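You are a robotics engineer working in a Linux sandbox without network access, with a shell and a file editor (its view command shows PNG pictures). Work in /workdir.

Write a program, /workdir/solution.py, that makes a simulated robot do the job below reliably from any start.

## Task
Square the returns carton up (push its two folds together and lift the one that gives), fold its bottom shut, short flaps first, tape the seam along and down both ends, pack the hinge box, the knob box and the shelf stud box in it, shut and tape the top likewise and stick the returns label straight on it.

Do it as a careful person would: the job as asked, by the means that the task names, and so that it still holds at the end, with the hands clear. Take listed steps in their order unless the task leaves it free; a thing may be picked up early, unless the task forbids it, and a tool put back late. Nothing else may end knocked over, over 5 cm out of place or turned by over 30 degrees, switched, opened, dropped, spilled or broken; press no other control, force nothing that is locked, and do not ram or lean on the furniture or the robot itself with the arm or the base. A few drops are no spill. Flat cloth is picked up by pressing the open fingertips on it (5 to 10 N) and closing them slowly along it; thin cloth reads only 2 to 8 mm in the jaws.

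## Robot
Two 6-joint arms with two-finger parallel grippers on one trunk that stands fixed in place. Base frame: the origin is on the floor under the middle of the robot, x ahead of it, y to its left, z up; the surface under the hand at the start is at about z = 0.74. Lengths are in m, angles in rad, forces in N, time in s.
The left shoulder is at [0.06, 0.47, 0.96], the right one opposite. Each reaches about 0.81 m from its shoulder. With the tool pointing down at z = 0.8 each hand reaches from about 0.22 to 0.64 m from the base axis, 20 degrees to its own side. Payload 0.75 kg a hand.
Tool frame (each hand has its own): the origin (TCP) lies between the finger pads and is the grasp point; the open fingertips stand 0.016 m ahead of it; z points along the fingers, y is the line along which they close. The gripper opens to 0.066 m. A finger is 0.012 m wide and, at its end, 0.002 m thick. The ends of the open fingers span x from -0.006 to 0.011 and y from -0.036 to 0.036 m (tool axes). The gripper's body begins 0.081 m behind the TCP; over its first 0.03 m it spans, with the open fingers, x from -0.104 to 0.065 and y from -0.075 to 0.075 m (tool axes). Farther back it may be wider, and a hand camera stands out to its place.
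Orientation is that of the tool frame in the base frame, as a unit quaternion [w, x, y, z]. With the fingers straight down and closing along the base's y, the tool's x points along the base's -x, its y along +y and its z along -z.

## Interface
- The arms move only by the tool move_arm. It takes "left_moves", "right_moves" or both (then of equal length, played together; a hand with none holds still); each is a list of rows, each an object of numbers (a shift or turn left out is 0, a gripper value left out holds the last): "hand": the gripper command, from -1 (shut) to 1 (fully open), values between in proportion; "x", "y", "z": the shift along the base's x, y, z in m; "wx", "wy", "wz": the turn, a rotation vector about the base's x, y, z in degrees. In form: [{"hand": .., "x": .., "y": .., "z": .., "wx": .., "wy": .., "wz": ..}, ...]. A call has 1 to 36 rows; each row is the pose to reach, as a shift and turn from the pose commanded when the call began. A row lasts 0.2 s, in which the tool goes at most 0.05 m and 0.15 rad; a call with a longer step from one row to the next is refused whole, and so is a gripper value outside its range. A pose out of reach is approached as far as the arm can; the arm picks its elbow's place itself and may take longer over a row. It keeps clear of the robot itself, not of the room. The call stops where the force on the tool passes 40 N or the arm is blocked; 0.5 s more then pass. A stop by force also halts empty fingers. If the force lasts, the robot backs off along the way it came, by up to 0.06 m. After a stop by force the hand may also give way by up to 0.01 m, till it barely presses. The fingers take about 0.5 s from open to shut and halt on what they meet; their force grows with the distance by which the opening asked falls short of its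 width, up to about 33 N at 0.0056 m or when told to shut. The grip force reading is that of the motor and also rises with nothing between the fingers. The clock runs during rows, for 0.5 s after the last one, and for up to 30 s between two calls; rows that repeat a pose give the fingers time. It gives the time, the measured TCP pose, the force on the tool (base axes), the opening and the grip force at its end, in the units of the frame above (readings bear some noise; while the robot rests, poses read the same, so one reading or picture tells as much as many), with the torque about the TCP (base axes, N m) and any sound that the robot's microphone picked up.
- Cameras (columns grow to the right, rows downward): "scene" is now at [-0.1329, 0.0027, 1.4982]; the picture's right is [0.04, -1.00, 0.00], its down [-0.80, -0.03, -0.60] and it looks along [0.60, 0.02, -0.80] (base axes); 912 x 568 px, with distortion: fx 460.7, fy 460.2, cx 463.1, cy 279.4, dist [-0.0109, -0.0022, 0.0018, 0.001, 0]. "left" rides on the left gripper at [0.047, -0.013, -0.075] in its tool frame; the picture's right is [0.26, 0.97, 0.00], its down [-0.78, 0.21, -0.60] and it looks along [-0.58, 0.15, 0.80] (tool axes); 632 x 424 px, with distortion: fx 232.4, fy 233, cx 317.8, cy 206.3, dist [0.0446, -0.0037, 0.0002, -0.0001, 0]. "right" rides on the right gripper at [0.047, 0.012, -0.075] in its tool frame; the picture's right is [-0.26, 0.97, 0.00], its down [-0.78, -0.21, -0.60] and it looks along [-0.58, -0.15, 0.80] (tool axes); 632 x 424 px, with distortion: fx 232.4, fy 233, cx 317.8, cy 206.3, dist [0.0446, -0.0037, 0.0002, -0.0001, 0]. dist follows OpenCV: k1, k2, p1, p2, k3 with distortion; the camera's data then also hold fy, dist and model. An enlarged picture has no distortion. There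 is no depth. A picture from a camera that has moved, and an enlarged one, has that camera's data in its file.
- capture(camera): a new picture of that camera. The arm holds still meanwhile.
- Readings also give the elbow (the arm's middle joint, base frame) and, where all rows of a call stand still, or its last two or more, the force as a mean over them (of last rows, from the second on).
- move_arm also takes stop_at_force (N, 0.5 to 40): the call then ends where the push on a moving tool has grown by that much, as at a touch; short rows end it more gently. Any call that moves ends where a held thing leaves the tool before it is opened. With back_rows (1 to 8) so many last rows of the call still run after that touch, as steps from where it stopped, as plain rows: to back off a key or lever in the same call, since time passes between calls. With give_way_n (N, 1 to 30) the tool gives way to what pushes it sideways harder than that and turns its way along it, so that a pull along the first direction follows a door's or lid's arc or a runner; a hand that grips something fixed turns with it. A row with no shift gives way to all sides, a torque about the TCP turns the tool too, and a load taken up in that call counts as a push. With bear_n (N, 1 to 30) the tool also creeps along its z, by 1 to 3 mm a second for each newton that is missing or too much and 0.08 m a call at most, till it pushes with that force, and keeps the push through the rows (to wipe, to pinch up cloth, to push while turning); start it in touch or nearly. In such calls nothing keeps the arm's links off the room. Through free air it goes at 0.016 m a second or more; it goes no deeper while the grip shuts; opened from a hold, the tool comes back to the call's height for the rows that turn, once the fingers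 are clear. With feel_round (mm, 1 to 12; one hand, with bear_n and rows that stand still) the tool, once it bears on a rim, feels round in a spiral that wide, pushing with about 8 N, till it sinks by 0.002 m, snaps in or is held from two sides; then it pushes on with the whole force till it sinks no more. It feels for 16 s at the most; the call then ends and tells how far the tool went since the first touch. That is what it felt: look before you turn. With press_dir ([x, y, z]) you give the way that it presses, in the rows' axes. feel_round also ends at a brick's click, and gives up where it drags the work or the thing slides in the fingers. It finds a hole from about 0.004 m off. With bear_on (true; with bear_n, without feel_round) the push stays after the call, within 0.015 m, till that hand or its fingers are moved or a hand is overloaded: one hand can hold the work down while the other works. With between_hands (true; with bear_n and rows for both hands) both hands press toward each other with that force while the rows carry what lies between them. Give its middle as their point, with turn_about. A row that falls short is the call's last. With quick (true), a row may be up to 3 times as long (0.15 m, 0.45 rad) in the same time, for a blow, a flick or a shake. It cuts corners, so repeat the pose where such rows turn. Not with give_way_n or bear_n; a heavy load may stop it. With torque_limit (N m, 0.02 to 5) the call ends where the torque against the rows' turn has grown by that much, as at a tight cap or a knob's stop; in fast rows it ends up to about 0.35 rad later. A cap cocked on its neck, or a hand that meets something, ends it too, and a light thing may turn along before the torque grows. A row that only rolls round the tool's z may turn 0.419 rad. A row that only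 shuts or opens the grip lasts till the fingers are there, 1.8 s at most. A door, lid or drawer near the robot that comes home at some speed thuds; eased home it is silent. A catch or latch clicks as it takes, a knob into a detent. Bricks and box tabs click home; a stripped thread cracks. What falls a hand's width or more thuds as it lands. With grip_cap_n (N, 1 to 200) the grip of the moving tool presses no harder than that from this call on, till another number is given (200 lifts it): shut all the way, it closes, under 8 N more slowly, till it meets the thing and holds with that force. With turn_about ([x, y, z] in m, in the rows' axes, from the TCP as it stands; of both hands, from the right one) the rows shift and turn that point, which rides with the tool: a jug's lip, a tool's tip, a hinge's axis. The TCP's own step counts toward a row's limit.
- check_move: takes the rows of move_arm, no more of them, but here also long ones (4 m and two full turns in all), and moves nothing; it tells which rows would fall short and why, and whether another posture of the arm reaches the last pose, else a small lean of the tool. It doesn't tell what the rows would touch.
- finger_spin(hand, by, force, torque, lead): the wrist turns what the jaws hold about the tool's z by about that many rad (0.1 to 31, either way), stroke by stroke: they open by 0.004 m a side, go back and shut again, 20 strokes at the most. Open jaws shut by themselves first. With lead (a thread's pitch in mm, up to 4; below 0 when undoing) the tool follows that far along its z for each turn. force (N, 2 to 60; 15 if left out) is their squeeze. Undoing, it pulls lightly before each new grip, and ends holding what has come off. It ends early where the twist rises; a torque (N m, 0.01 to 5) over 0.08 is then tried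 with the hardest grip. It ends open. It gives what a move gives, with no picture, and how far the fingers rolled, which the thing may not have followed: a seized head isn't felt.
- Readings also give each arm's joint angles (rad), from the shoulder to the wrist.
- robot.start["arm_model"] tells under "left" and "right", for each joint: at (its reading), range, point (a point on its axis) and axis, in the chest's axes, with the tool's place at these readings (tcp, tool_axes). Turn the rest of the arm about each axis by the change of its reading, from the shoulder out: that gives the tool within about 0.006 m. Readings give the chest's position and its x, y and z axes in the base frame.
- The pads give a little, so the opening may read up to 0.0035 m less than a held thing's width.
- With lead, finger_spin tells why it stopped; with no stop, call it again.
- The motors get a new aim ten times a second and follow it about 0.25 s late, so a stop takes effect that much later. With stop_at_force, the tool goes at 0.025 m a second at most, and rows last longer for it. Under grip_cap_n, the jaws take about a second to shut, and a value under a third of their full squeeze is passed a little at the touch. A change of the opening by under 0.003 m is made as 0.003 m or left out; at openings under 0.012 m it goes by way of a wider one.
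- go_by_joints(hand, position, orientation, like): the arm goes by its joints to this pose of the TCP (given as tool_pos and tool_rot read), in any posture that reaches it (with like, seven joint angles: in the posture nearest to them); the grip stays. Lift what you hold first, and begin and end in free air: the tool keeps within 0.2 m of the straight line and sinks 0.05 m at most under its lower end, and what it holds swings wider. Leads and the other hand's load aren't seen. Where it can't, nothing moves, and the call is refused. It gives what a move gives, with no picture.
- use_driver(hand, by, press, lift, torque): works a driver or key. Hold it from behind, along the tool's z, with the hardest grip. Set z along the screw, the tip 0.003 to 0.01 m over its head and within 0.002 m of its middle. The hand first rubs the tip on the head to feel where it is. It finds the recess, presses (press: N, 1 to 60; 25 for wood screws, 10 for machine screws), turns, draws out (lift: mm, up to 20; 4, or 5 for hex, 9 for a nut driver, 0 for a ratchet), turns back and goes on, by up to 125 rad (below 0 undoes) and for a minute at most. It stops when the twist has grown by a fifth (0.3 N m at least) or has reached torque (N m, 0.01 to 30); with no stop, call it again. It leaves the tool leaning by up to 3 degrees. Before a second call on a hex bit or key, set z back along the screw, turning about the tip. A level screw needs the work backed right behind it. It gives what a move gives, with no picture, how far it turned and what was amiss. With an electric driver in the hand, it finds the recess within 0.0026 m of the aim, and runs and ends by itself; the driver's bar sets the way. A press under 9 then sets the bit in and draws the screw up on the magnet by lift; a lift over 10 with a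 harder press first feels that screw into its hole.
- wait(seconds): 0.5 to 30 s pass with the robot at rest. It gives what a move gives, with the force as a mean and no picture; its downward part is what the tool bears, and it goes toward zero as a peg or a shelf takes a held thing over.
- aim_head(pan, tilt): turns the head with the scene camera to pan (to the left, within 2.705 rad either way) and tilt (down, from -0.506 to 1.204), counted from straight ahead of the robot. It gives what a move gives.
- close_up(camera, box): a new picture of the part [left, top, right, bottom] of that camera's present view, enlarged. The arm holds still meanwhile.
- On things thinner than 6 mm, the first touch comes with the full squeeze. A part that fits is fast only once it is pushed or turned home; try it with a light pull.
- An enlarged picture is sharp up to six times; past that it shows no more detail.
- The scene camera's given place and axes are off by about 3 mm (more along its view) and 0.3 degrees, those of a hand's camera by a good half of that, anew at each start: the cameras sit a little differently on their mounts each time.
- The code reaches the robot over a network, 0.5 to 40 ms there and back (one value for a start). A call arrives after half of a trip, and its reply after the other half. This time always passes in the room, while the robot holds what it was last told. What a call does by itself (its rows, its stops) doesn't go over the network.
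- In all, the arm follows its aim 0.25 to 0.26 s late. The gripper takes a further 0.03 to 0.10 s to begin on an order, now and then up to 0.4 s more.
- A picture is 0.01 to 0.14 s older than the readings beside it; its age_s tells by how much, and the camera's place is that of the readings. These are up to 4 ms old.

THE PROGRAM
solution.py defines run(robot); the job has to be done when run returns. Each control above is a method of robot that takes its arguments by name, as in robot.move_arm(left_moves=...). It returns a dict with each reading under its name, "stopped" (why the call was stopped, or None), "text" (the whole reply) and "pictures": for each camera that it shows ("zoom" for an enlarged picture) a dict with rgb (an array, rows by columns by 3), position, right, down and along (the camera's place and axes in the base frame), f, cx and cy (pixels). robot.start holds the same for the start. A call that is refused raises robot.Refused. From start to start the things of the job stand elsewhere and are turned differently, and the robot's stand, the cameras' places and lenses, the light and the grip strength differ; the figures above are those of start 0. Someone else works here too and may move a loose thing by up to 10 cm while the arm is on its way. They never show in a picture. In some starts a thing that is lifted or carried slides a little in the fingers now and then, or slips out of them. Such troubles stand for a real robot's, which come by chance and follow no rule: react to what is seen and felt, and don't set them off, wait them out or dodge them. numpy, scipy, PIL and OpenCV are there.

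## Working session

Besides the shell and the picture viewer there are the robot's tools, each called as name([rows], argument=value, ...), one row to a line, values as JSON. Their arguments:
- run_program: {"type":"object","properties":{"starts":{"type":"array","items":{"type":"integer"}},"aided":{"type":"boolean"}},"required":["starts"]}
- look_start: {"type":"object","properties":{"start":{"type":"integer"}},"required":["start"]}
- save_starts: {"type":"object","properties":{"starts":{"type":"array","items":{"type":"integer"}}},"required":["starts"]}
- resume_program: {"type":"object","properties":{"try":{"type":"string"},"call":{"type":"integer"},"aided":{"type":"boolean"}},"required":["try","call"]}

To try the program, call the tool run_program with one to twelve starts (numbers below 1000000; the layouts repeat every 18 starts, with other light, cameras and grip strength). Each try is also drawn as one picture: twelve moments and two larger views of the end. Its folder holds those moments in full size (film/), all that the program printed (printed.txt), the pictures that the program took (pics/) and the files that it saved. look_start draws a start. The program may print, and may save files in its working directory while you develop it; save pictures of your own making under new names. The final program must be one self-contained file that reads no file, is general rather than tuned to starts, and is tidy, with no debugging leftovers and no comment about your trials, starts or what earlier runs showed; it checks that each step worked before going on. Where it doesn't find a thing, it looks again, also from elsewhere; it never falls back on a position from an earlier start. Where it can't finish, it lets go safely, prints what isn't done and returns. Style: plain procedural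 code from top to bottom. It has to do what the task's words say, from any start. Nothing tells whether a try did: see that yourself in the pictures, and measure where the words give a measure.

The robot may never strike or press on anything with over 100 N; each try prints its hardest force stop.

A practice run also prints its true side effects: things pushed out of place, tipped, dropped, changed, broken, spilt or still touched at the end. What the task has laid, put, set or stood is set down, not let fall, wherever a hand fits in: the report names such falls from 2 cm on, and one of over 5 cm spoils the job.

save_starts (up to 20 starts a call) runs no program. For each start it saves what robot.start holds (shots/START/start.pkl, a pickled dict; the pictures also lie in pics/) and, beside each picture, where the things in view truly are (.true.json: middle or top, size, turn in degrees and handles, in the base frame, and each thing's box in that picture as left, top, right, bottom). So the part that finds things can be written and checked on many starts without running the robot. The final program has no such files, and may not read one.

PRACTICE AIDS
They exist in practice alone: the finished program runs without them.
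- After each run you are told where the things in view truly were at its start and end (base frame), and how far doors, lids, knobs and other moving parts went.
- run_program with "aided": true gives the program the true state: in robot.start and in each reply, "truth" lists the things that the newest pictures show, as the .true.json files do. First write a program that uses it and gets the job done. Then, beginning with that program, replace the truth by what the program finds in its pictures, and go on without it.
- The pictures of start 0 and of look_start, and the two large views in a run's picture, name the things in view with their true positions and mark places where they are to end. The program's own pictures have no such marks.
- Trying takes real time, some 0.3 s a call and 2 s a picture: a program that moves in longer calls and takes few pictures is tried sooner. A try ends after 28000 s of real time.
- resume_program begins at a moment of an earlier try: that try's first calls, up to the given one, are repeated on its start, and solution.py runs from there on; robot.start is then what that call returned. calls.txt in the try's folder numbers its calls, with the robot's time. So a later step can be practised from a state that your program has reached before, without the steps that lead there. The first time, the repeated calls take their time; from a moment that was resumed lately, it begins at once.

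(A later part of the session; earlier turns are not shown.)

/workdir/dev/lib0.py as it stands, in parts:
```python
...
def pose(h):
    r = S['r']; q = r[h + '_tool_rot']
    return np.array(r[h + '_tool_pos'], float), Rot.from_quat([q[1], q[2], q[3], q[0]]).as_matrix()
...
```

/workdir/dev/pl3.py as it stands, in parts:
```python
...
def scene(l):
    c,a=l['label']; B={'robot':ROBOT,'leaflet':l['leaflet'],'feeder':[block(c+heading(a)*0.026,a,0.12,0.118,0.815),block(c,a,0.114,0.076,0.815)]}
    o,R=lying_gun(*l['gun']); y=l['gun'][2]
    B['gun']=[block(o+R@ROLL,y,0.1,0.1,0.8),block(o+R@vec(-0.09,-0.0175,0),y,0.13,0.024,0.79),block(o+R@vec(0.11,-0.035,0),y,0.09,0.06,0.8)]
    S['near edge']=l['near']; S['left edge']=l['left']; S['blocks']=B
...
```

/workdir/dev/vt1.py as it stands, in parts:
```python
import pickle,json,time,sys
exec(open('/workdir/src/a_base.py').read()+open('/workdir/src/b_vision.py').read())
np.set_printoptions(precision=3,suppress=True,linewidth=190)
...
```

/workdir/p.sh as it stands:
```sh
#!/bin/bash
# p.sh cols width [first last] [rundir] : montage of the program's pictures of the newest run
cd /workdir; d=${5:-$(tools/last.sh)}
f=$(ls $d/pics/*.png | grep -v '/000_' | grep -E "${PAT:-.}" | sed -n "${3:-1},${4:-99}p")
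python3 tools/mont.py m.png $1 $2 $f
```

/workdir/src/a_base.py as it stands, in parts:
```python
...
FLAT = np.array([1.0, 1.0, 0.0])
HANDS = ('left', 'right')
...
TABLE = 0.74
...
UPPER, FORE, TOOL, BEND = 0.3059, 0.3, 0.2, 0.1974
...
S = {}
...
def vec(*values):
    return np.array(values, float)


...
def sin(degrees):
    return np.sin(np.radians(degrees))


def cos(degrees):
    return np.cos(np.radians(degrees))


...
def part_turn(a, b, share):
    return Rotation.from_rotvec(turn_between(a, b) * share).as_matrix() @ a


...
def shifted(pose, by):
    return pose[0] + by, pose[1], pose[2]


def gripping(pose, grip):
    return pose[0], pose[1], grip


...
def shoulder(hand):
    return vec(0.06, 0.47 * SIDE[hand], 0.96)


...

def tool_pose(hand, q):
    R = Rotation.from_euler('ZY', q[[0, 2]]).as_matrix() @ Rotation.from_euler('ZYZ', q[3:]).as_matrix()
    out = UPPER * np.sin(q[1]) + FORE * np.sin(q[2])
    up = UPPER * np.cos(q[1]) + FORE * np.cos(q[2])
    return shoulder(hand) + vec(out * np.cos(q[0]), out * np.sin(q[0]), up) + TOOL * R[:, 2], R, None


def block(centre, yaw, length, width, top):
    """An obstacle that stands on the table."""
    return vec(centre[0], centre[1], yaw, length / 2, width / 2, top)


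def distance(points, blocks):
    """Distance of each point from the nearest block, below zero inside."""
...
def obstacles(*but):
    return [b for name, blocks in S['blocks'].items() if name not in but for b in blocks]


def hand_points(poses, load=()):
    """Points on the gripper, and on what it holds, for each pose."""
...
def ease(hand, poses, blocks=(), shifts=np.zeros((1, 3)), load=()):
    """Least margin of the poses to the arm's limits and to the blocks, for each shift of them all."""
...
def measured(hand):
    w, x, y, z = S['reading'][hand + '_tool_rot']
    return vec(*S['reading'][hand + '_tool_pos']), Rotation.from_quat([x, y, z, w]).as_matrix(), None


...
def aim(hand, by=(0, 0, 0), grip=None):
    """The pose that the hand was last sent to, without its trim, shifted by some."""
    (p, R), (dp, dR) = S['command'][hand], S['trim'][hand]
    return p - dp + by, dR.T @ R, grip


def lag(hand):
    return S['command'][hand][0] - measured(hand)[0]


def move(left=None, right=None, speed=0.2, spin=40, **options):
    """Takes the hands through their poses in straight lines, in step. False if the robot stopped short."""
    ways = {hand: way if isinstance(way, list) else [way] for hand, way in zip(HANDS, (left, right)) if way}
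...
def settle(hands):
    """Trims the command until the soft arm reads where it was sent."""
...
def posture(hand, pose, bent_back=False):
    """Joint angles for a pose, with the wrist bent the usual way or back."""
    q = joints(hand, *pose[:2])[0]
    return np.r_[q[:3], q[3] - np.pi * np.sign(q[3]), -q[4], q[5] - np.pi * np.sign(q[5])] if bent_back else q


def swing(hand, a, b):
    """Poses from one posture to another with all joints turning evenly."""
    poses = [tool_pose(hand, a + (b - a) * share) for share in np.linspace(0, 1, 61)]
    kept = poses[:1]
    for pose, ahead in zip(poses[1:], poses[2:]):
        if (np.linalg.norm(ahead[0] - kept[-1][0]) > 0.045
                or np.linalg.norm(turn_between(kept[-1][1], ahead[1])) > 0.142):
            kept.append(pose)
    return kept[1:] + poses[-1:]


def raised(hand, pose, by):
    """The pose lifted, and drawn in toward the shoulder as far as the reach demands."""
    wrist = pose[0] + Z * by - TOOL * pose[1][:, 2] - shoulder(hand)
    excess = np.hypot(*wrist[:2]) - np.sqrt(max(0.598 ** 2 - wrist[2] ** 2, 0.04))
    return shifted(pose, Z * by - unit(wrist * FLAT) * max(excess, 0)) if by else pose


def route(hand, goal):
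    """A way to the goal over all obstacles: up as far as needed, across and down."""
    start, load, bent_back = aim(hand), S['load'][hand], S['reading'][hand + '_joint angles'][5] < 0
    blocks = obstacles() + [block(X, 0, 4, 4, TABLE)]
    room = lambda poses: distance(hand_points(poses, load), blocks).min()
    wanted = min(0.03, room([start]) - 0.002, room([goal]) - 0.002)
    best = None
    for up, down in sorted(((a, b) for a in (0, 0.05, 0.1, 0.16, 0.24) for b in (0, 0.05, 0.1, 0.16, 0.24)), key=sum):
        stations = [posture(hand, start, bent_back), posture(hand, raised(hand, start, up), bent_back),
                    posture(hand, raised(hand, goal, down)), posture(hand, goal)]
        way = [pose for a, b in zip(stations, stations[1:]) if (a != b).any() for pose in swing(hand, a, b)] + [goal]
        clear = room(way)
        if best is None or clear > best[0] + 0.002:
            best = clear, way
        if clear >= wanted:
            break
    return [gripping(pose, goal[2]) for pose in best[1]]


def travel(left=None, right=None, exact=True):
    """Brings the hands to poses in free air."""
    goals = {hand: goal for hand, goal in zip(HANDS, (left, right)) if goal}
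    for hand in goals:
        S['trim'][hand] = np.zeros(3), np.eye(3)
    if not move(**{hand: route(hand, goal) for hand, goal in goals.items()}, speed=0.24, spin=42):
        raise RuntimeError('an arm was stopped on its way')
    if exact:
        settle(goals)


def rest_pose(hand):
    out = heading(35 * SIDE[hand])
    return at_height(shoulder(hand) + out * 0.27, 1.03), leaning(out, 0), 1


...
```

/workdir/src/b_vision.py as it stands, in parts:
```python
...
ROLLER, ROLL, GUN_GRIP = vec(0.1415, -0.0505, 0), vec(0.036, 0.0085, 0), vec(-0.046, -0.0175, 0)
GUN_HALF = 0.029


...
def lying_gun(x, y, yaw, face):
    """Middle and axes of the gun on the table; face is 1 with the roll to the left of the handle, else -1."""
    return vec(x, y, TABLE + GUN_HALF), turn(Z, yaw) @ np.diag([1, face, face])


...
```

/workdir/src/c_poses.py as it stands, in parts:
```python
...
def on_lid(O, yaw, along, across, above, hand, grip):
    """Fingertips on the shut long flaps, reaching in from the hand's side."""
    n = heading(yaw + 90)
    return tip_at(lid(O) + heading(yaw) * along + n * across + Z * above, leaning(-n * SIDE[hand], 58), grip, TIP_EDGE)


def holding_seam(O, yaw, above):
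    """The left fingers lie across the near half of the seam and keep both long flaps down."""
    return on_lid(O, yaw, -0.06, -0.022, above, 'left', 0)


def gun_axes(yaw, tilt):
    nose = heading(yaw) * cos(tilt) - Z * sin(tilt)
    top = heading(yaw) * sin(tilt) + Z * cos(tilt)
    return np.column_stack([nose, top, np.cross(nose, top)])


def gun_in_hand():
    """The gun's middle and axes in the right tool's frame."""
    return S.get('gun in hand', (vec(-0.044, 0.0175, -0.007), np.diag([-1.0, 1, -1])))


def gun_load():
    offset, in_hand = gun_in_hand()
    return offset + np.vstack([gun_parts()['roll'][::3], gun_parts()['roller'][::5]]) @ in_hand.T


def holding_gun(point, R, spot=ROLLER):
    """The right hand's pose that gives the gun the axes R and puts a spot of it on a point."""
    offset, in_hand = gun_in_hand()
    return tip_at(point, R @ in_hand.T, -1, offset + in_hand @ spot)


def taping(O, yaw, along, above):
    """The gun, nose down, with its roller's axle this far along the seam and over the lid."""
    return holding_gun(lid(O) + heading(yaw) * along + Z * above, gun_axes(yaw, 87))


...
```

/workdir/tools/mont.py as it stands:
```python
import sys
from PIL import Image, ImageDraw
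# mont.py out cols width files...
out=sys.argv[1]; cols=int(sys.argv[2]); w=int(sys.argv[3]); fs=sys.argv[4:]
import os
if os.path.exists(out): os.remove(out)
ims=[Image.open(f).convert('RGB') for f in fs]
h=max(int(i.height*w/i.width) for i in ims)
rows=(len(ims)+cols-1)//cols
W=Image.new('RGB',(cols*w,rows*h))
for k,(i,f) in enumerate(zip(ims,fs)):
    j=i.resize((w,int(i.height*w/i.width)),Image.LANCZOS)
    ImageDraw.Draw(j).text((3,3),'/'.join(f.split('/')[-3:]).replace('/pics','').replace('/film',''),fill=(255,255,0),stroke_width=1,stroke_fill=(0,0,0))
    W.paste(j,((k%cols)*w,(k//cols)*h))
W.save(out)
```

```bash
cd /workdir && for n in 30 31 32 33 34 35 36 37 38; do echo "#### e$n"; cat dev/e$n.py; done
```

```text
#### e30
def run(robot):
    init(robot); look_truth()
    move(left=rel('left',-Z*0.008+X*0.003),v=0.05); cs()
    O,u,n,t,T=carton(); top=O[2]+0.054; C=A(O[0],O[1],top); near=C-u*0.1135; h=rot(Z,4)@u
    P,R=gun_true(); off=-n*0.003
    for s,tl in ((0.0,50),(-0.06,45),(-0.11,42),(-0.122,42)):
        move(right=gun(C+u*s+Z*0.003+off,tl,h),v=0.05); rp('top')
    for a,b,tl in ((0.016,0.0,40),(0.016,0.008,38),(0.004,0.012,36),(-0.008,0.016,34),(-0.014,0.03,33),(-0.014,0.045,33),(-0.014,0.06,33)):
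        move(right=gun(near-u*a-Z*b+off,tl,h),v=0.04); rp('down')
    move(right=[rel('right',-u*0.04),rel('right',-u*0.04+Z*0.1),gun(A(0.45,-0.3,0.95),50,u)])
    zoom(near-Z*0.02,0.16,pic=snap())
#### e31
def run(robot):
    init(robot); look_truth(); learn_grip()
    O,u,n,t,T=carton(); top=O[2]+0.054; C=A(O[0],O[1],top); far=C+u*0.1135; h=u
    move(right=[gun(far+A(0.04,-0.15,0.06),80,h),gun(far+u*0.04+Z*0.02,86,h),gun(far+u*0.035-Z*0.04,86,h)]); look_truth(); learn_grip(); rp('pre')
    for a,b in ((0.012,0.04),(0.0,0.04),(-0.010,0.04),(-0.018,0.04),(-0.018,0.02),(-0.018,0.005),(-0.018,-0.005)):
        move(right=gun(far+u*a-Z*b,86-a*150,h),v=0.03); rp('far')
    move(right=[gun(far+u*0.03,88,h),gun(far+u*0.08+A(0,-0.08,-0.06),90,h)]); snap('right')
#### e32
def run(robot):
    init(robot); S['r']=robot.aim_head(pan=-0.4,tilt=0.9)
    move(right=gun(A(0.55,-0.25,0.92),70,hd(-10)))
    put_gun(A(0.502,-0.543,0.769),10)
    R=ori(hd(105),25)
    move(right=[(A(0.45,-0.3,0.98),ori(hd(50),20)),(A(0.55,-0.14,0.9),R,1)]); snap('right')
#### e33
def flip_pair(Cg,u,rho,gap,beta):
    n=np.cross(Z,u); m=Z*np.cos(np.radians(rho))+u*np.sin(np.radians(rho))
    return tip(Cg+n*(0.0785+gap),ori(rot(Z,10)@-n,62),-1),tip(Cg-n*(0.0785+gap),side_hand(n,m,beta),1,A(0.002,0,0.016))
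def run(robot):
    init(robot); S['r']=robot.aim_head(pan=-0.05,tilt=0.9); look_truth()
    O,u,n,t,T=carton(); Cg=A(O[0],O[1],0.866)
    L,R=flip_pair(Cg,u,180,0.03,-15)
    move(left=rel('left',Z*0.05),right=[(A(0.5,-0.24,0.98),ori(Y,45))])
    move(left=[(L[0]+Z*0.08,L[1],-1)],right=[flip_pair(Cg+Z*0.06,u,r,0.08,b)[1] for r,b in ((0,30),(60,10),(120,0),(180,-15))],w=0.74)
    reach(left=L,right=R); brief('beside')
    both([flip_pair(Cg,u,180,-0.014,-15)],v=0.04); brief('squeeze'); cs()
    both([flip_pair(Cg+Z*0.065,u,180,-0.014,0)],v=0.08); brief('lift'); cs()
    for r0 in (180,120,60):
        both([flip_pair(Cg+Z*0.07,u,r,-0.014,0) for r in np.linspace(r0-10,r0-60,6)],w=0.5); brief('roll'); cs()
    both([flip_pair(A(O[0],O[1],0.81),u,0,-0.014,25)],v=0.08); cs()
    both([flip_pair(A(O[0],O[1],0.79),u,0,-0.014,27)],v=0.04); brief('down'); cs()
    both([flip_pair(A(O[0],O[1],0.80),u,0,0.03,27)],v=0.06); cs()
    both([flip_pair(A(O[0],O[1],0.96),u,0,0.05,40)]); cs(); zoom(O,0.3,pic=snap())
#### e34
def pack(name,lean,off,uc,floor,slide=0):
    look_truth(); b=truth(name); c=A(*b['centre']); d=hd(b['yaw']); top=c[2]+b['size'][2]/2
    if d@unit(c-shoulder('left'))<0: d=-d
    P=A(c[0],c[1],top-0.02)+d*off; R=ori(d,lean)
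    move(left=(pose('left')[0]*A(1,1,0)+Z*0.97,None)); move(left=tip(P*A(1,1,0)+Z*0.95,R,1)); reach(left=tip(P+Z*0.04,R,1)); move(left=rel('left',-Z*0.04),v=0.06)
    move(left=[(None,None,-1)]*6,grip_cap_n=15); brief('grip'); z0=pose('left')[0][2]
    move(left=rel('left',Z*0.19)); brief('up'); look_truth(); print(truth(name))
    O,u,n=upright(); R=ori(u,lean); Q=A(O[0],O[1],top-0.02+floor)+u*(uc+off)
    reach(left=[tip(Q-u*slide+n*0.1+Z*0.17,R),tip(Q-u*slide+Z*0.15,R)]); b=truth(name); print('over',b and A(*b['centre'])-O)
    move(left=rel('left',-Z*0.135),v=0.1); cs('low')
    if slide: move(left=rel('left',u*slide),v=0.05)
    move(left=rel('left',-Z*0.015),v=0.03); brief('set'); cs(); w=S['r']['left_opening']
    move(left=[(None,None,(w+0.01)/0.033-1)]*3); move(left=rel('left',Z*0.16),v=0.1); look_truth(); print(name,truth(name) and (A(*truth(name)['centre'])-O,truth(name)['tilt'])); cs()
def repark(name,Q,yaw):
    look_truth(); b=truth(name); c=A(*b['centre']); R=ori(hd(b['yaw']),0); P=A(c[0],c[1],0.758)
    move(left=tip(P+Z*0.17,R,1)); reach(left=tip(P+Z*0.04,R,1)); move(left=rel('left',-Z*0.04),v=0.06)
    move(left=[(None,None,-1)]*6,grip_cap_n=15); R=ori(hd(yaw),0); Q=A(Q[0],Q[1],0.76)
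    move(left=[rel('left',Z*0.07),tip(Q+Z*0.07,R),tip(Q,R)],v=0.15); move(left=[(None,None,1)]*3); move(left=rel('left',Z*0.12))
def run(robot):
    init(robot)
    repark('knob box',(0.36,0.27),-70)
    pack('knob box',30,-0.024,0.064,0.007,0.03)
    pack('hinge box',20,0.03,-0.04,0.007)
    move(left=(A(0.35,0.25,1.0),None)); zoom(carton()[0],0.3,pic=snap())
#### e35
def short_top(O,u,ang,r,lean):
    a=np.radians(ang); n=np.cross(Z,u); out=[]
    for s,d in ((-1,rot(Z,25)@-n),(1,rot(Z,-8)@n)):
        H=O+Z*0.0475+u*s*0.11; e=-u*s
        P=H+r*(e*np.sin(a)+Z*np.cos(a))+0.006*(-e*np.cos(a)+Z*np.sin(a))
        out.append(tip(P,ori(d,lean),-1))
    return out
def long_pair(O,n,off,z,lean):
    return tip(A(O[0],O[1],z)+n*off,ori(-n,lean),1),tip(A(O[0],O[1],z)-n*off,ori(n,lean),1)
def run(robot):
    init(robot); look_truth(); O,u,n=upright()
    L,R=short_top(O,u,-22,0.06,45)
    reach((L[0]+Z*0.045,)+L[1:],(R[0]+Z*0.045,)+R[1:]); both([short_top(O,u,-22,0.06,45)],v=0.1); cs()
    both([short_top(O,u,a,0.06,45-a/6) for a in (0,20,40,60)],v=0.08); cs()
    both([short_top(O,u,a,r,l) for a,r,l in ((80,0.055,32),(100,0.05,28),(120,0.047,24),(140,0.045,20),(160,0.045,20))],v=0.06); cs(); wait(20); cs()
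    both([short_top(O,u,a,r,l) for a,r,l in ((120,0.047,24),(80,0.055,32),(20,0.12,35))]); cs('free'); O,u,n=upright()
    both([long_pair(O,n,0.17,0.97,55)]); reach(*long_pair(O,n,0.17,0.855,55)); cs()
    both([long_pair(O,n,*a) for a in ((0.135,0.86,55),(0.11,0.89,55))],v=0.08); cs()
    both([flap_pair(O,-n,0.075,a,0.06,55,top=0.0515) for a in (0,20,40,60)],v=0.08); cs()
    both([flap_pair(O,-n,0.075,a,0.058,55,top=0.0515) for a in (80,95)],v=0.05); cs(); zoom(O,0.3,pic=snap())
#### e36
def short_top(O,u,ang,r,lean):
    a=np.radians(ang); n=np.cross(Z,u); out=[]
    for s,d in ((-1,rot(Z,25)@-n),(1,rot(Z,-8)@n)):
        H=O+Z*0.0475+u*s*0.11; e=-u*s
        P=H+r*(e*np.sin(a)+Z*np.cos(a))+0.006*(-e*np.cos(a)+Z*np.sin(a))
        out.append(tip(P,ori(d,lean),-1))
    return out
def long_pair(O,n,off,z,lean):
    return tip(A(O[0],O[1],z)+n*off,ori(-n,lean),1),tip(A(O[0],O[1],z)-n*off,ori(n,lean),1)
def run(robot):
    init(robot); look_truth(); O,u,n=upright(); C=A(O[0],O[1],0); E=A(0.002,0,0.016)
    move(left=long_pair(O,n,0.17,0.97,55)[0],right=tip(C-n*0.04+Z*0.92,ori(n,35),1,E))
    reach(left=long_pair(O,n,0.17,0.855,55)[0],right=tip(C-n*0.04+Z*0.88,ori(n,35),1,E)); cs()
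    move(right=rel('right',-Z*0.058),v=0.06); cs('wedge')
    move(left=[long_pair(O,n,*a)[0] for a in ((0.135,0.86,55),(0.11,0.89,55))],v=0.08); cs()
    F=lambda a,r=0.06: flap_pair(O,-n,0.075,a,r,55,top=0.0515)
    move(left=[F(a)[0] for a in (0,20,40,60)],v=0.06); cs()
    move(left=[F(a,0.05)[0] for a in (80,95,105)],v=0.05); cs('left down')
    move(right=[rel('right',Z*0.09-n*0.01),long_pair(O,n,0.17,0.93,55)[1],long_pair(O,n,0.17,0.855,55)[1]]); cs()
    move(right=[long_pair(O,n,*a)[1] for a in ((0.135,0.86,55),(0.11,0.89,55))]+[F(a)[1] for a in (0,20,40,60)]+[F(a,0.05)[1] for a in (80,95,105)],v=0.07); cs('right down')
    top=O[2]+0.055; C=A(O[0],O[1],top); E=A(0.011,0,0.016); d=-n
    move(left=[tip(C-d*0.03+Z*0.004,ori(d,60),1,E),tip(C+d*0.014-u*0.045+Z*0.004,ori(d,66),0,E),tip(C+d*0.014-u*0.045-Z*0.016,ori(d,66),0,E)],v=0.05); cs('press')
    move(right=rel('right',A(0,-0.05,0.06))); cs('alone'); zoom(C,0.25,pic=snap())
#### e37
def run(robot):
    init(robot); look_truth(); O,u,n=upright(); top=O[2]+0.055; C=A(O[0],O[1],top); E=A(0.011,0,0.016); d=-n
    move(left=[tip(C-d*0.025+Z*0.002,ori(d,58),1,E),tip(C+d*0.014-u*0.045+Z*0.006,ori(d,58),0,E),tip(C+d*0.014-u*0.045-Z*0.014,ori(d,58),0,E)],v=0.05); cs('press')
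    move(right=rel('right',A(0,-0.05,0.06))); cs('alone'); zoom(C,0.25,pic=snap())
    move(right=(A(0.3,-0.35,1.05),DOWN,1)); zoom(A(0.53,0.2,0.81),0.2,pic=snap())
    for t in S['cap'].get('truth',[]):
        if 'label' in t['name']: print(t)
#### e38
def centre(P,tilt,u,n=2):
    for i in range(n):
        look_truth(); learn_grip(); move(right=gun(P,tilt,u)); Q,R=gun_true()
        if np.linalg.norm(Q-P)<0.003: break
        c,Rc=S['cmd']['right']; move(right=(c+P-Q,None))
def run(robot):
    init(robot); S['r']=robot.aim_head(pan=-0.4,tilt=0.9)
    move(right=(A(0.33,-0.3,1.0),DOWN)); look_truth()
    pick_gun(0,-0.046)
    S['r']=robot.aim_head(pan=-0.1,tilt=0.9); look_truth()
    O,u,n=upright(); top=O[2]+0.055; C=A(O[0],O[1],top)
    move(right=[gun(A(0.5,-0.25,0.95),55,hd(-15)),gun(C+u*0.10+Z*0.05,58,u)]); centre(C+u*0.10+Z*0.03,58,u); rp('pre')
    move(right=rel('right',-Z*0.05),v=0.04); rp('press')
    move(right=rel('right',-u*0.07),v=0.04); rp('pull')
    move(left=rel('left',Z*0.025)); move(left=rel('left',n*0.066)); move(left=rel('left',-Z*0.045),v=0.05); cs()
    zoom(C,0.3,pic=snap())
    O,u,n=upright(); C=A(O[0],O[1],top); near=C-u*0.1135; h=u; off=n*0.0
    for s,tl in ((0.0,50),(-0.06,45),(-0.11,42),(-0.122,42)):
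        move(right=gun(C+u*s-Z*(0.012 if s>-0.115 else 0.004)+off,tl,h),v=0.05); pass
    for a,b,tl in ((0.016,0.0,40),(0.016,0.008,38),(0.004,0.012,38),(-0.008,0.016,38),(-0.014,0.03,38),(-0.014,0.045,38),(-0.014,0.055,38)):
        move(right=gun(near-u*a-Z*b+off,tl,h),v=0.04); pass
    move(right=[rel('right',-u*0.04),rel('right',-u*0.04+Z*0.1),gun(A(0.45,-0.3,0.95),50,u)])
    move(left=rel('left',Z*0.1+n*0.1))
    zoom(C,0.3,pic=snap())
    S['r']=robot.aim_head(pan=-0.4,tilt=0.9)
    move(right=gun(A(0.55,-0.25,0.92),70,hd(-10)))
    put_gun(A(0.502,-0.543,0.769),10)
    move(left=(A(0.25,0.4,1.05),DOWN,1)); S['r']=robot.aim_head(pan=0.1,tilt=0.9); zoom(A(0.53,0.2,0.81),0.2,pic=snap())
    look_truth(); b=truth('returns label'); d=hd(b['yaw']+90); E=A(*b['centre'])-d*0.057
    for sg in (1,-1):
        R=pinch_rot(d,30,sg); print(sg,ik('left',E,R,A(*S['r']['left_joint angles'])),ik('left',C-u*0.05+n*0.03,pinch_rot(u,25,sg),A(*S['r']['left_joint angles'])))
def pinch_rot(d,p,sg):
    p=np.radians(p); return frame(d*np.cos(p)-Z*np.sin(p),sg*(d*np.sin(p)+Z*np.cos(p)))
```

```bash
cd /workdir && for n in 39 40 41 42 44 45 46; do echo "#### e$n"; cat dev/e$n.py; done; ls runs | tail -30 | tr '\n' ' '
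```

```text
#### e39
def run(robot):
    init(robot); look_truth(); gt('start'); zoom(pose('right')[0]+X*0.05,0.25)
    c=A(0.502,-0.543,0.769); Rg=rot(Z,10); Q=A(0,-0.010,-0.029); Q0=c+Rg@(ROLLER+Q); R1=gun_rot(40,rot(Z,-30)@X)
    p0,R0=S['cmd']['right']; p1,Rb,_=gun_at(Q0+A(-0.05,0.03,0.1),R1); rv=Rot.from_matrix(Rb@R0.T).as_rotvec()
    for k in np.linspace(0.125,1,8):
        r=move(right=(p0+(p1-p0)*k,Rot.from_rotvec(rv*k).as_matrix()@R0),w=0.5); gt('%.2f t=%.1f'%(k,r['t']))
        if r['stopped']: print(r['text']); return
#### e40
def run(robot):
    init(robot); look_truth()
    b=truth('returns label'); d=hd(b['yaw']+90); E=A(*b['centre'])-d*0.057; R=pinch_rot(d,25,1)
    move(left=[(E-d*0.06+Z*0.16,ori(d,30),0.4),(E-d*0.06+Z*0.09,R)]); reach(left=tip(E-d*0.02+Z*0.006,R,0.4)); lb('pre'); snap('left'); zoom(E,0.15,pic=snap())
    move(left=rel('left',d*0.036-Z*0.008),v=0.05); lb('in'); snap('left'); zoom(E,0.15,pic=snap())
    move(left=[(None,None,-1)]*4,grip_cap_n=200); lb('shut'); snap('left'); zoom(E,0.15,pic=snap())
    move(left=rel('left',-d*0.02+Z*0.03),v=0.04); lb('lift')
    move(left=rel('left',-d*0.03+Z*0.07),v=0.06); lb('lift'); snap('left'); zoom(E+Z*0.08,0.2,pic=snap())
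#### e41
def run(robot):
    init(robot); look_truth(); O,u,n=upright(); top=O[2]+0.055; C=A(O[0],O[1],top)+n*0.03
    R=pinch_rot(u,20,1); P=C-u*0.055
    move(left=[(A(0.40,0.15,0.95),R),(P+Z*0.085,R)],v=0.15); look_truth(); lb('over'); b=truth('returns label')
    e=(C-A(*b['centre']))*A(1,1,0); print(e,b['yaw']); R=rot(Z,np.degrees(np.arctan2(u[1],u[0]))-90-b['yaw'])@R
    move(left=(S['cmd']['left'][0]+e,R)); look_truth(); lb('fixed'); zoom(C,0.2)
    for dz in (0.02,0.02,0.015,0.015):
        move(left=rel('left',-Z*dz),v=0.04); lb('down')
    zoom(C,0.2,pic=snap())
    move(left=[(None,None,-0.6)]*3); lb('open'); zoom(C,0.2,pic=snap())
    move(left=rel('left',-u*0.035+Z*0.005),v=0.04); lb('back'); zoom(C,0.2,pic=snap())
    move(left=rel('left',Z*0.06),v=0.06); lb('up'); zoom(C,0.2,pic=snap())
#### e42
def run(robot):
    init(robot); look_truth(); O,u,n=upright(); top=O[2]+0.055; C=A(O[0],O[1],top)+n*0.03
    R=pinch_rot(u,20,1); P=C-u*0.055; Rr=ori(n,30); E=A(0.011,0,0.016)
    move(left=[(A(0.40,0.15,0.95),R),(P+Z*0.085,R)],right=[(A(0.45,-0.3,0.98),ori(hd(50),20)),tip(C+u*0.04-n*0.12+Z*0.08,Rr,-1,E)],v=0.15); look_truth(); lb('over'); b=truth('returns label')
    e=(C-u*0.006-A(*b['centre']))*A(1,1,0); R=rot(Z,np.degrees(np.arctan2(u[1],u[0]))-90-b['yaw'])@R
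    move(left=(S['cmd']['left'][0]+e,R)); move(left=rel('left',-Z*0.074),v=0.05); lb('down')
    reach(right=[tip(C+u*0.04+Z*0.05,Rr,-1,E),tip(C+u*0.04+Z*0.025,Rr,-1,E)]); move(right=rel('right',-Z*0.04),v=0.05); lb('press'); brief()
    move(left=[(None,None,-0.6)]*3); lb('open'); zoom(C,0.2,pic=snap())
    for k in range(3): move(left=(S['cmd']['left'][0]-u*0.014+Z*0.003,rot(n,5)@S['cmd']['left'][1]),v=0.04); lb('back')
    zoom(C,0.2,pic=snap())
    move(left=rel('left',Z*0.06),v=0.06); lb('up'); move(left=rel('left',n*0.2)); move(right=rel('right',Z*0.04)); lb('free'); zoom(C,0.2,pic=snap())
    for s in (0.02,0,-0.02,-0.043):
        reach(right=tip(C+u*s+Z*0.025,Rr,-1,E),n=1); move(right=rel('right',-Z*0.04),v=0.06); move(right=rel('right',Z*0.04)); lb('dab')
    move(right=rel('right',Z*0.04-n*0.1)); zoom(C,0.2,pic=snap()); cs()
#### e44
def centre(P,tilt,u,n=2):
    for i in range(n):
        look_truth(); learn_grip(); move(right=gun(P,tilt,u)); Q,R=gun_true()
        if np.linalg.norm(Q-P)<0.003: break
        c,Rc=S['cmd']['right']; move(right=(c+P-Q,None))
def run(robot):
    init(robot); S['r']=robot.aim_head(pan=-0.4,tilt=0.9); S['gcap']=20
    move(right=(A(0.33,-0.3,1.0),DOWN)); look_truth()
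    pick_gun(0,-0.046)
    S['r']=robot.aim_head(pan=-0.1,tilt=0.9); look_truth()
    O,u,n=upright(); top=O[2]+0.055; C=A(O[0],O[1],top)
    move(right=[gun(A(0.5,-0.25,0.9),55,hd(-15)),gun(C+u*0.10+Z*0.05,58,u)]); centre(C+u*0.10+Z*0.03,58,u); rp('pre')
    move(right=rel('right',-Z*0.05),v=0.04); rp('press')
    move(right=rel('right',-u*0.07),v=0.04); rp('pull')
    move(left=rel('left',Z*0.025)); move(left=rel('left',n*0.066)); move(left=rel('left',-Z*0.05),v=0.05); cs()
    O,u,n=upright(); C=A(O[0],O[1],top); near=C-u*0.1135; h=u
    move(right=[gun(C+Z*0.05,45,h),gun(near-u*0.03+Z*0.05,38,h)]); look_truth(); learn_grip(); print('state',callno())
    for over in (0.015,0.025,0.035,0.05):
        move(right=gun(near-u*0.03-Z*0.004,38,h),v=0.08); rp('free')
        move(right=gun(near+u*(over-0.012)-Z*0.008,38,h),v=0.04); rp('in %.3f'%over)
        move(right=gun(near+u*(over-0.012)-Z*0.035,38,h),v=0.03); rp('down')
        move(right=[gun(near-u*0.03-Z*0.03,38,h),gun(near-u*0.03+Z*0.05-n*0.05,42,h),gun(near+u*0.03+Z*0.06-n*0.12,45,h)],v=0.1); zoom(near,0.1,pic=snap())
        move(right=gun(near-u*0.03+Z*0.05,38,h))
#### e45
def run(robot):
    init(robot); look_truth(); O,u,n=upright(); top=O[2]+0.055; C=A(O[0],O[1],top); near=C-u*0.1135; h=wall_normal()
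    for cap,tilt,over in ((20,30,0.02),(20,30,0.035),(200,41,0.028),(200,32,0.028)):
        move(right=[(None,None,-1)]*3,grip_cap_n=cap)
        move(right=gun(near-u*0.03+Z*0.004,tilt,h),v=0.08); look_truth(); learn_grip(); move(right=gun(near-u*0.03+Z*0.004,tilt,h)); wp('free',h)
        move(right=gun(near+u*(over-0.012)-Z*0.004,tilt,h),v=0.04); wp('in %s'%((cap,tilt,over),),h)
        move(right=gun(near+u*(over-0.012)-Z*0.025,tilt,h),v=0.03); wp('down',h)
        move(right=[gun(near-u*0.03-Z*0.02,tilt,h),gun(near-u*0.03+Z*0.05-n*0.05,42,h),gun(near+u*0.03+Z*0.06-n*0.12,45,h)],v=0.1); zoom(near,0.1,pic=snap())
        move(right=gun(near-u*0.03+Z*0.05,38,h))
#### e46
def run(robot):
    init(robot); look_truth(); O,u,n=upright(); top=O[2]+0.055; C=A(O[0],O[1],top)
    move(right=[(None,None,-1)]*3,grip_cap_n=200)
    for s,side,o in ((-0.099,7,0),(-0.055,7,-0.015),(-0.011,7,0.012),(0.033,7,-0.03)):
        R=rot(u,-side)@gun_rot(55,u); P=C+u*s+n*o+Z*0.035
        for i in range(2):
            look_truth(); learn_grip(); move(right=gun_at(P,R)); Q,_=gun_true()
        move(right=rel('right',P-Q)); move(right=rel('right',-Z*0.05),v=0.05); wp('press %s'%((s,side,o),),u)
        move(right=rel('right',-u*0.008),v=0.04); wp('   ',u); move(right=rel('right',Z*0.06))
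    move(right=gun(C+Z*0.06-n*0.2,55,u)); zoom(C,0.2,pic=snap())
055_start0 056_start0 057_start0 058_start0 059_start0 060_start0 061_start0 062_start0 063_start0 064_start0 065_start1 065_start12 065_start2 065_start3 065_start7 065_start9 066_start0 067_start0 068_start0 069_start18 069_start19 069_start20 069_start21 069_start22 069_start23 069_start24 069_start25 069_start26 070_start0 071_start0 
```

```bash
cd /workdir && ls runs/048_start0/pics runs/049_start0/pics runs/064_start0/pics runs/068_start0/pics| grep png | tr '\n' ' '; python3 tools/mont.py m.png 2 640 $(ls runs/048_start0/pics/*right.png | tail -1) $(ls runs/049_start0/pics/*right.png | tail -1) $(ls runs/068_start0/pics/*scene.png | tail -1) $(ls runs/068_start0/pics/*zoom.png | tail -1)
```

```text
265_zoom.png 266_scene.png 268_scene.png 277_right.png 279_right.png 283_scene.png 289_right.png 513_zoom.png 514_scene.png 516_scene.png 525_scene.png 526_zoom.png 530_scene.png 531_zoom.png 535_scene.png 536_zoom.png 554_scene.png 555_zoom.png 459_scene.png 460_scene.png 462_scene.png 464_scene.png 470_scene.png 472_scene.png 478_scene.png 480_scene.png 486_scene.png 488_scene.png 495_scene.png 496_zoom.png 
```

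View /workdir/m.png

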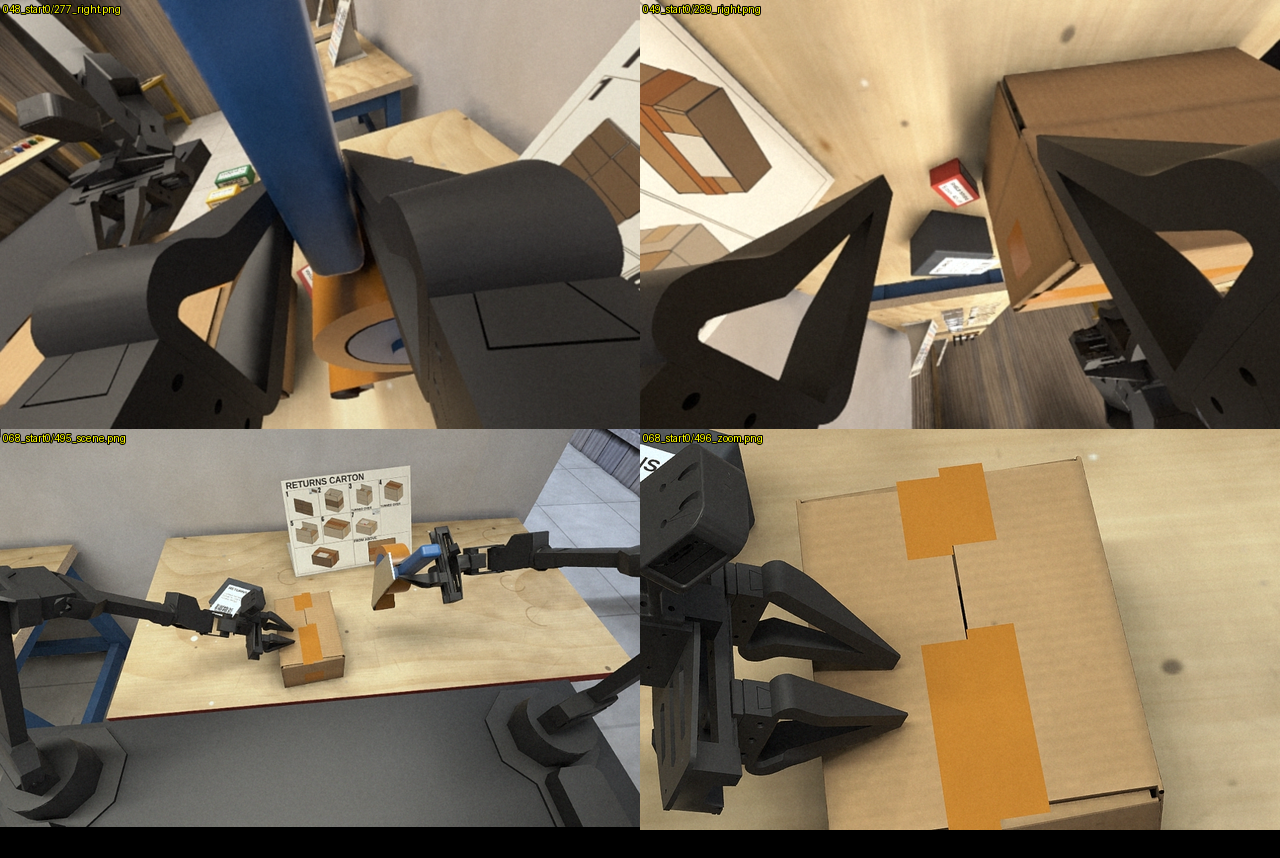

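```bash
cd /workdir && python3 - <<'P'
import re
s=open('src/a_base.py').read()
old=s[s.index('def route(hand, goal):'):s.index('def rest_pose')]
new='''def route(hand, goal):
    """A way to the goal over all obstacles: back and up as far as needed, across and down."""
    start, load, bent_back = aim(hand), S['load'][hand], S['reading'][hand + '_joint angles'][5] < 0
    blocks = obstacles() + [block(X, 0, 4, 4, TABLE)]
    room = lambda poses: distance(hand_points(poses, load), blocks).min(1)
    lifts = ((0, 0), (0.05, 0), (0.04, 0.04), (0.1, 0), (0.1, 0.04), (0.17, 0), (0.16, 0.04), (0.25, 0))
    best = None
    for ends in sorted(((a, b) for a in lifts for b in lifts), key=np.sum):
        over = [raised(hand, shifted(pose, -back * pose[1][:, 2]), up) for pose, (up, back) in zip((start, goal), ends)]
        stations = [posture(hand, start, bent_back), posture(hand, over[0], bent_back),
                    posture(hand, over[1]), posture(hand, goal)]
        way = [pose for a, b in zip(stations, stations[1:]) if (a != b).any() for pose in swing(hand, a, b)] + [goal]
        places = np.array([pose[0] for pose in way])
        wanted = [room([pose])[0] - 0.004 + 0.25 * np.linalg.norm((places - pose[0]) * FLAT, axis=1) for pose in (start, goal)]
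        spare = min((room(way) - np.minimum(np.minimum(*wanted), 0.035)).min(), ease(hand, over)[0] + 0.02)
        if best is None or spare > best[0] + 0.002:
            best = spare, way
        if spare >= 0:
            break
    return [gripping(pose, goal[2]) for pose in best[1]]


def travel(left=None, right=None, exact=True):
    """Brings the hands to poses in free air."""
    goals = {hand: goal for hand, goal in zip(HANDS, (left, right)) if goal}
    for hand in goals:
        S['trim'][hand] = Z * (GUN_SAG if S['busy'][hand] == 'tape gun' else 0), np.eye(3)
    if not move(**{hand: route(hand, goal) for hand, goal in goals.items()}, speed=0.24, spin=42):
        raise RuntimeError('an arm was stopped on its way')
    if exact:
        settle(goals)


'''
s=s.replace(old,new)
old=s[s.index('def tool_pose(hand, q):'):s.index('def block(')]
new='''def tool_poses(hand, q):
    R = (Rotation.from_euler('ZY', q[:, [0, 2]]) * Rotation.from_euler('ZYZ', q[:, 3:])).as_matrix()
    out = UPPER * np.sin(q[:, 1]) + FORE * np.sin(q[:, 2])
    up = UPPER * np.cos(q[:, 1]) + FORE * np.cos(q[:, 2])
    return shoulder(hand) + np.stack([out * np.cos(q[:, 0]), out * np.sin(q[:, 0]), up], -1) + TOOL * R[..., 2], R


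'''
s=s.replace(old,new)
old=s[s.index('def swing(hand, a, b):'):s.index('def raised(')]
new='''def swing(hand, a, b):
    """Poses, a row apart, from one posture to another with all joints turning evenly."""
    P, R = tool_poses(hand, np.linspace(a, b, 101))
    turns = Rotation.from_matrix(R[1:] @ np.swapaxes(R[:-1], 1, 2)).magnitude()
    rows = np.cumsum(np.r_[0, np.maximum(np.linalg.norm(np.diff(P, axis=0), axis=1) / 0.045, turns / 0.14)])
    shares = np.interp(np.linspace(0, rows[-1], int(rows[-1]) + 2)[1:], rows, np.linspace(0, 1, 101))
    return [(p, R, None) for p, R in zip(*tool_poses(hand, a + np.outer(shares, b - a)))]


'''
s=s.replace(old,new)
s=s.replace('''def lag(hand):
    return S['command'][hand][0] - measured(hand)[0]
''','''def lag(hand):
    """How far the working point, the TCP or the tape gun's roller, is held back from its command."""
    spot = roller_in_hand() if S['busy'][hand] == 'tape gun' else np.zeros(3)
    (p, R), (at, has, _) = S['command'][hand], measured(hand)
    return p - at + (R - has) @ spot
''')
open('src/a_base.py','w').write(s)
s=open('src/b_vision.py').read()
s=s.replace("GUN_HALF = 0.029\n","GUN_HALF, GUN_SAG = 0.029, 0.015\nNOSE = ROLLER + vec(0, -0.01, -GUN_HALF)\n")
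open('src/b_vision.py','w').write(s)
s=open('src/c_poses.py').read()
s=s.replace('''def gun_load():''','''def roller_in_hand():
    offset, in_hand = gun_in_hand()
    return offset + in_hand @ ROLLER


def gun_load():''')
s=s.replace('''def taping(O''','''def rolling_up(gun, swerve):
    """From the gun on its side, the right hand rolls it upright on its nose, and lifts it."""
    middle, R = lying_gun(*gun)
    nose, upright = middle + R @ NOSE, gun_axes(swerve, 40)
    return ([holding_gun(nose + Z * 0.005 * min(share * 10, 1), part_turn(R, upright, share), NOSE)
             for share in np.linspace(0, 0.7, 8)] + [holding_gun(nose + vec(-0.05, 0, 0.08), upright, NOSE)])


def taping(O''')
s=s.replace("return on_lid(O, yaw, -0.06, -0.022, above, 'left', 0)","return on_lid(O, yaw, -0.065, -0.022, above, 'left', 0)")
open('src/c_poses.py','w').write(s)
P
cat dev/pl3.py dev/why.py dev/mklay.py; python3 - <<'P'
import pickle
L=pickle.load(open('/workdir/dev/layouts.pkl','rb'))
print(type(L)); k=list(L)[0] if isinstance(L,dict) else 0; print(L[k])
P
```

```text
import pickle,time,sys
exec(''.join(open('/workdir/src/'+f).read() for f in ('a_base.py','b_vision.py','c_poses.py','d_places.py'))+open('dev/why.py').read())
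np.set_printoptions(precision=3,suppress=True,linewidth=190)
ROBOT=[block((-0.1, 0), 0, 0.57, 1.4, 0.83)] + [block(shoulder(hand), 0, 0.14, 0.14, 1.0) for hand in HANDS]
L=pickle.load(open('dev/layouts.pkl','rb'))
def scene(l):
    c,a=l['label']; B={'robot':ROBOT,'leaflet':l['leaflet'],'feeder':[block(c+heading(a)*0.026,a,0.12,0.118,0.815),block(c,a,0.114,0.076,0.815)]}
    o,R=lying_gun(*l['gun']); y=l['gun'][2]
    B['gun']=[block(o+R@ROLL,y,0.1,0.1,0.8),block(o+R@vec(-0.09,-0.0175,0),y,0.13,0.024,0.79),block(o+R@vec(0.11,-0.035,0),y,0.09,0.06,0.8)]
    S['near edge']=l['near']; S['left edge']=l['left']; S['blocks']=B
if __name__=='__main__':
  for k in map(int,sys.argv[1:]) if sys.argv[1:] else range(18):
    l=L[k]; scene(l); here=vec(*l['flat'][:2],0); s='%2d'%k; t0=time.time()
    for n,needs,yaws in (('sq',to_square,(-90,-80,-100)),('st',to_stand,[-90]),('sh',to_fold_short,[-90]),('tO',to_turn(BOTTOM_UP,False),[0]),('B',to_shut_bottom,SEAM_YAWS),('tB',to_turn(BOTTOM_UP,True),[0]),('P',to_pack,SEAM_YAWS),('tU',to_turn(UPRIGHT,True),[0]),('T',to_tape(UPRIGHT),SEAM_YAWS),('L',to_label,SEAM_YAWS)):
        here,yaw,m=choose(needs,yaws,here,obstacles()); s+=' %s %2.0f,%3.0f,%d:%2.0f'%(n,here[0]*100,here[1]*100,yaw,m*1000)
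    print(s,'%.1fs'%(time.time()-t0))
def why(hand,poses,blocks=(),load=()):
    P=np.array([p[0] for p in poses]); q,reach=joints(hand,P,np.array([p[1] for p in poses]))
    m=np.array([UPPER+FORE-0.003-reach,reach-0.2,0.15*(3-np.abs(q[:,3])),0.15*(3-np.abs(q[:,5])),0.15*(2.17-q[:,4]),0.15*(q[:,4]-0.15),0.15*(1.21+BEND-q[:,1])])
    N=['far','near','q4','q6','q5hi','q5lo','q2']; pts=hand_points(poses,load)
    for i in range(len(poses)):
        j=m[:,i].argmin(); d=[distance(pts[i],[b]) for b in blocks]; k=int(np.argmin([x.min() for x in d])) if d else 0
        print(hand,i,N[j],'%.0f'%(m[j,i]*1000),('block %d pt %d %.0f'%(k,d[k].argmin(),d[k].min()*1000)) if d else '')
from vt1 import *
LF={9:(.52,-.27,-2),10:(.64,-.26,0),11:(.66,-.22,0),12:(.69,-.35,8),13:(.62,-.28,0),14:(.63,-.2,0),15:(.75,.05,8),16:(.62,-.27,-5),17:(.73,-.17,-8.5)}
L={}
for k in range(18):
    p,d=load(k+18 if k<9 else k); S['near edge'],S['left edge'],b=find_table(p)
    if k>=9:
        x,y,yaw=LF[k]; b=[block(vec(x,y,0)+heading(yaw)*(0.1+back),yaw,0.2,0.45,TABLE+top) for back,top in ((0,0.06),(0.02,0.13),(0.045,0.2),(0.07,0.27))]
    g=find_gun(p) if 'blue tape gun' not in d else (*d['blue tape gun']['centre'][:2],d['blue tape gun']['yaw'],1)
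    v,m=find_carton(p,lambda x,y,yaw:lying_panels(x,y,yaw,2),(0.42,-0.2,-90),(0.01,0.01,4))
    lab=d.get('returns label'); lab=(vec(*lab['centre']),lab['yaw']+90) if lab else (vec(.575,.046,.815),10)
    L[k]=dict(near=S['near edge'],left=S['left edge'],leaflet=b,gun=g,flat=v,label=lab,boxes={n:(vec(*d[n]['centre']),wrap(d[n]['yaw'],180)) for n in BOXES})
    print(k,np.round(g,3) if g else None,v,lab)
pickle.dump(L,open('dev/layouts.pkl','wb'))
<class 'dict'>
{'near': np.float64(0.22500000000000003), 'left': np.float64(0.5000000000000013), 'leaflet': [array([ 0.80194404, -0.17901097,  7.75227415,  0.1       ,  0.2225    ,
        0.8       ]), array([ 0.82176125, -0.17631317,  7.75227415,  0.1       ,  0.2225    ,
        0.87      ]), array([ 0.84653276, -0.17294091,  7.75227415,  0.1       ,  0.2225    ,
        0.94      ]), array([ 0.87130428, -0.16956866,  7.75227415,  0.1       ,  0.2225    ,
        1.01      ])], 'gun': (0.5, -0.542, 10.0, 1), 'flat': array([  0.36654538,  -0.2108708 , -89.76126831]), 'label': (array([0.523, 0.204, 0.815]), -27.0), 'boxes': {'hinge box': (array([0.338, 0.208, 0.759]), -56.0), 'knob box': (array([0.325, 0.058, 0.759]), 24.0), 'shelf stud box': (array([0.531, 0.038, 0.754]), -63.0)}}
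```

```bash
cd /workdir && cat > dev/pl4.py <<'P'
exec(open('/workdir/dev/pl3.py').read().split("if __name__")[0])
for k in range(18):
    l=L[k]; scene(l); s='%2d %s'%(k,np.round(l['gun'],2))
    for sw in (-60,-45,-30,-15,0):
        way=rolling_up(l['gun'],sw); 
        s+=' %d:%3.0f'%(sw,ease('right',way+[shifted(way[0],Z*0.07)],obstacles('gun'),load=gun_load())[0]*1000)
    print(s)
P
python3 dev/pl4.py; PAT=zoom ./p.sh 3 420 1 9 runs/064_start0; ls runs/063_start0/pics runs/062_start0/pics | grep png | tr '\n' ' '; python3 tools/mont.py m.png 3 420 runs/064_start0/pics/51*zoom.png runs/063_start0/pics/*zoom.png runs/062_start0/pics/*left.png
```

```text
 0 [ 0.5  -0.54 10.    1.  ] -60: 40 -45: 40 -30: 40 -15: 40 0:  3
 1 [ 0.5  -0.55 15.    1.  ] -60: 40 -45: 40 -30: 40 -15: 40 0:  5
 2 [ 0.49 -0.45  4.    1.  ] -60: 40 -45: 40 -30: 40 -15: 40 0: 24
 3 [ 0.36 -0.4  -1.    1.  ] -60:-63 -45:-35 -30: 20 -15: 40 0: 32
 4 [ 0.52 -0.51  7.    1.  ] -60: 40 -45: 40 -30: 40 -15: 40 0:  9
 5 [ 0.52 -0.56 37.    1.  ] -60: 40 -45: 40 -30: 40 -15: 40 0: 17
 6 [ 0.44 -0.4  14.    1.  ] -60: 31 -45: 40 -30: 40 -15: 40 0: 40
 7 [ 0.57 -0.61 -8.    1.  ] -60: 40 -45: 40 -30: 34 -15: -2 0:-45
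 8 [ 0.53 -0.57  1.    1.  ] -60: 40 -45: 40 -30: 40 -15: 31 0:-12
 9 [  0.36  -0.65 -11.93   1.  ] -60: 40 -45: 40 -30: 19 -15:-16 0:-55
10 [ 0.4  -0.59  9.62  1.  ] -60: 40 -45: 40 -30: 40 -15: 23 0:-12
11 [ 0.5  -0.56 30.68  1.  ] -60: 40 -45: 40 -30: 40 -15: 40 0: 13
12 [ 0.49 -0.66  3.    1.  ] -60: 40 -45: 40 -30: 40 -15:  4 0:-37
13 [ 0.39 -0.58 11.71  1.  ] -60: 33 -45: 40 -30: 40 -15: 26 0: -7
14 [ 0.39 -0.54 14.41  1.  ] -60: 10 -45: 40 -30: 40 -15: 39 0:  7
15 [  0.52  -0.46 -14.16   1.  ] -60: 40 -45: 40 -30: 40 -15: 40 0: 10
16 [ 0.39 -0.47 13.09  1.  ] -60:-14 -45: 19 -30: 40 -15: 40 0: 24
17 [ 0.52 -0.52 22.    1.  ] -60: 40 -45: 40 -30: 40 -15: 40 0: 18
512_zoom.png 513_scene.png 515_scene.png 517_scene.png 518_zoom.png 523_scene.png 524_zoom.png 526_scene.png 527_zoom.png 529_scene.png 530_zoom.png 532_scene.png 533_zoom.png 513_zoom.png 514_scene.png 516_scene.png 525_scene.png 526_zoom.png Traceback (most recent call last):
  File "/workdir/tools/mont.py", line 7, in <module>
    ims=[Image.open(f).convert('RGB') for f in fs]
         ~~~~~~~~~~^^^
    fp = builtins.open(filename, "rb")
FileNotFoundError: [Errno 2] No such file or directory: 'runs/062_start0/pics/*left.png'
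```

View /workdir/m.png

```text
The path /workdir/m.png does not exist. Please provide a valid path.
```

```bash
cd /workdir && python3 tools/mont.py m.png 3 420 runs/064_start0/pics/*zoom.png runs/061_start0/pics/*left.png runs/062_start0/pics/*zoom.png 2>&1 | tail -1; ls runs/061_start0/pics runs/062_start0/pics | grep png | tr '\n' ' '; ls m.png
```

```text
489_scene.png 490_scene.png 495_left.png 496_scene.png 497_zoom.png 499_left.png 500_scene.png 501_zoom.png 503_left.png 504_scene.png 505_zoom.png 508_left.png 509_scene.png 510_zoom.png 512_zoom.png 513_scene.png 515_scene.png 517_scene.png 518_zoom.png 523_scene.png 524_zoom.png 526_scene.png 527_zoom.png 529_scene.png 530_zoom.png 532_scene.png 533_zoom.png m.png
```

```bash
cd /workdir && python3 tools/mont.py m.png 3 420 runs/064_start0/pics/*zoom.png runs/061_start0/pics/*left.png
```

```text
(no output)
```

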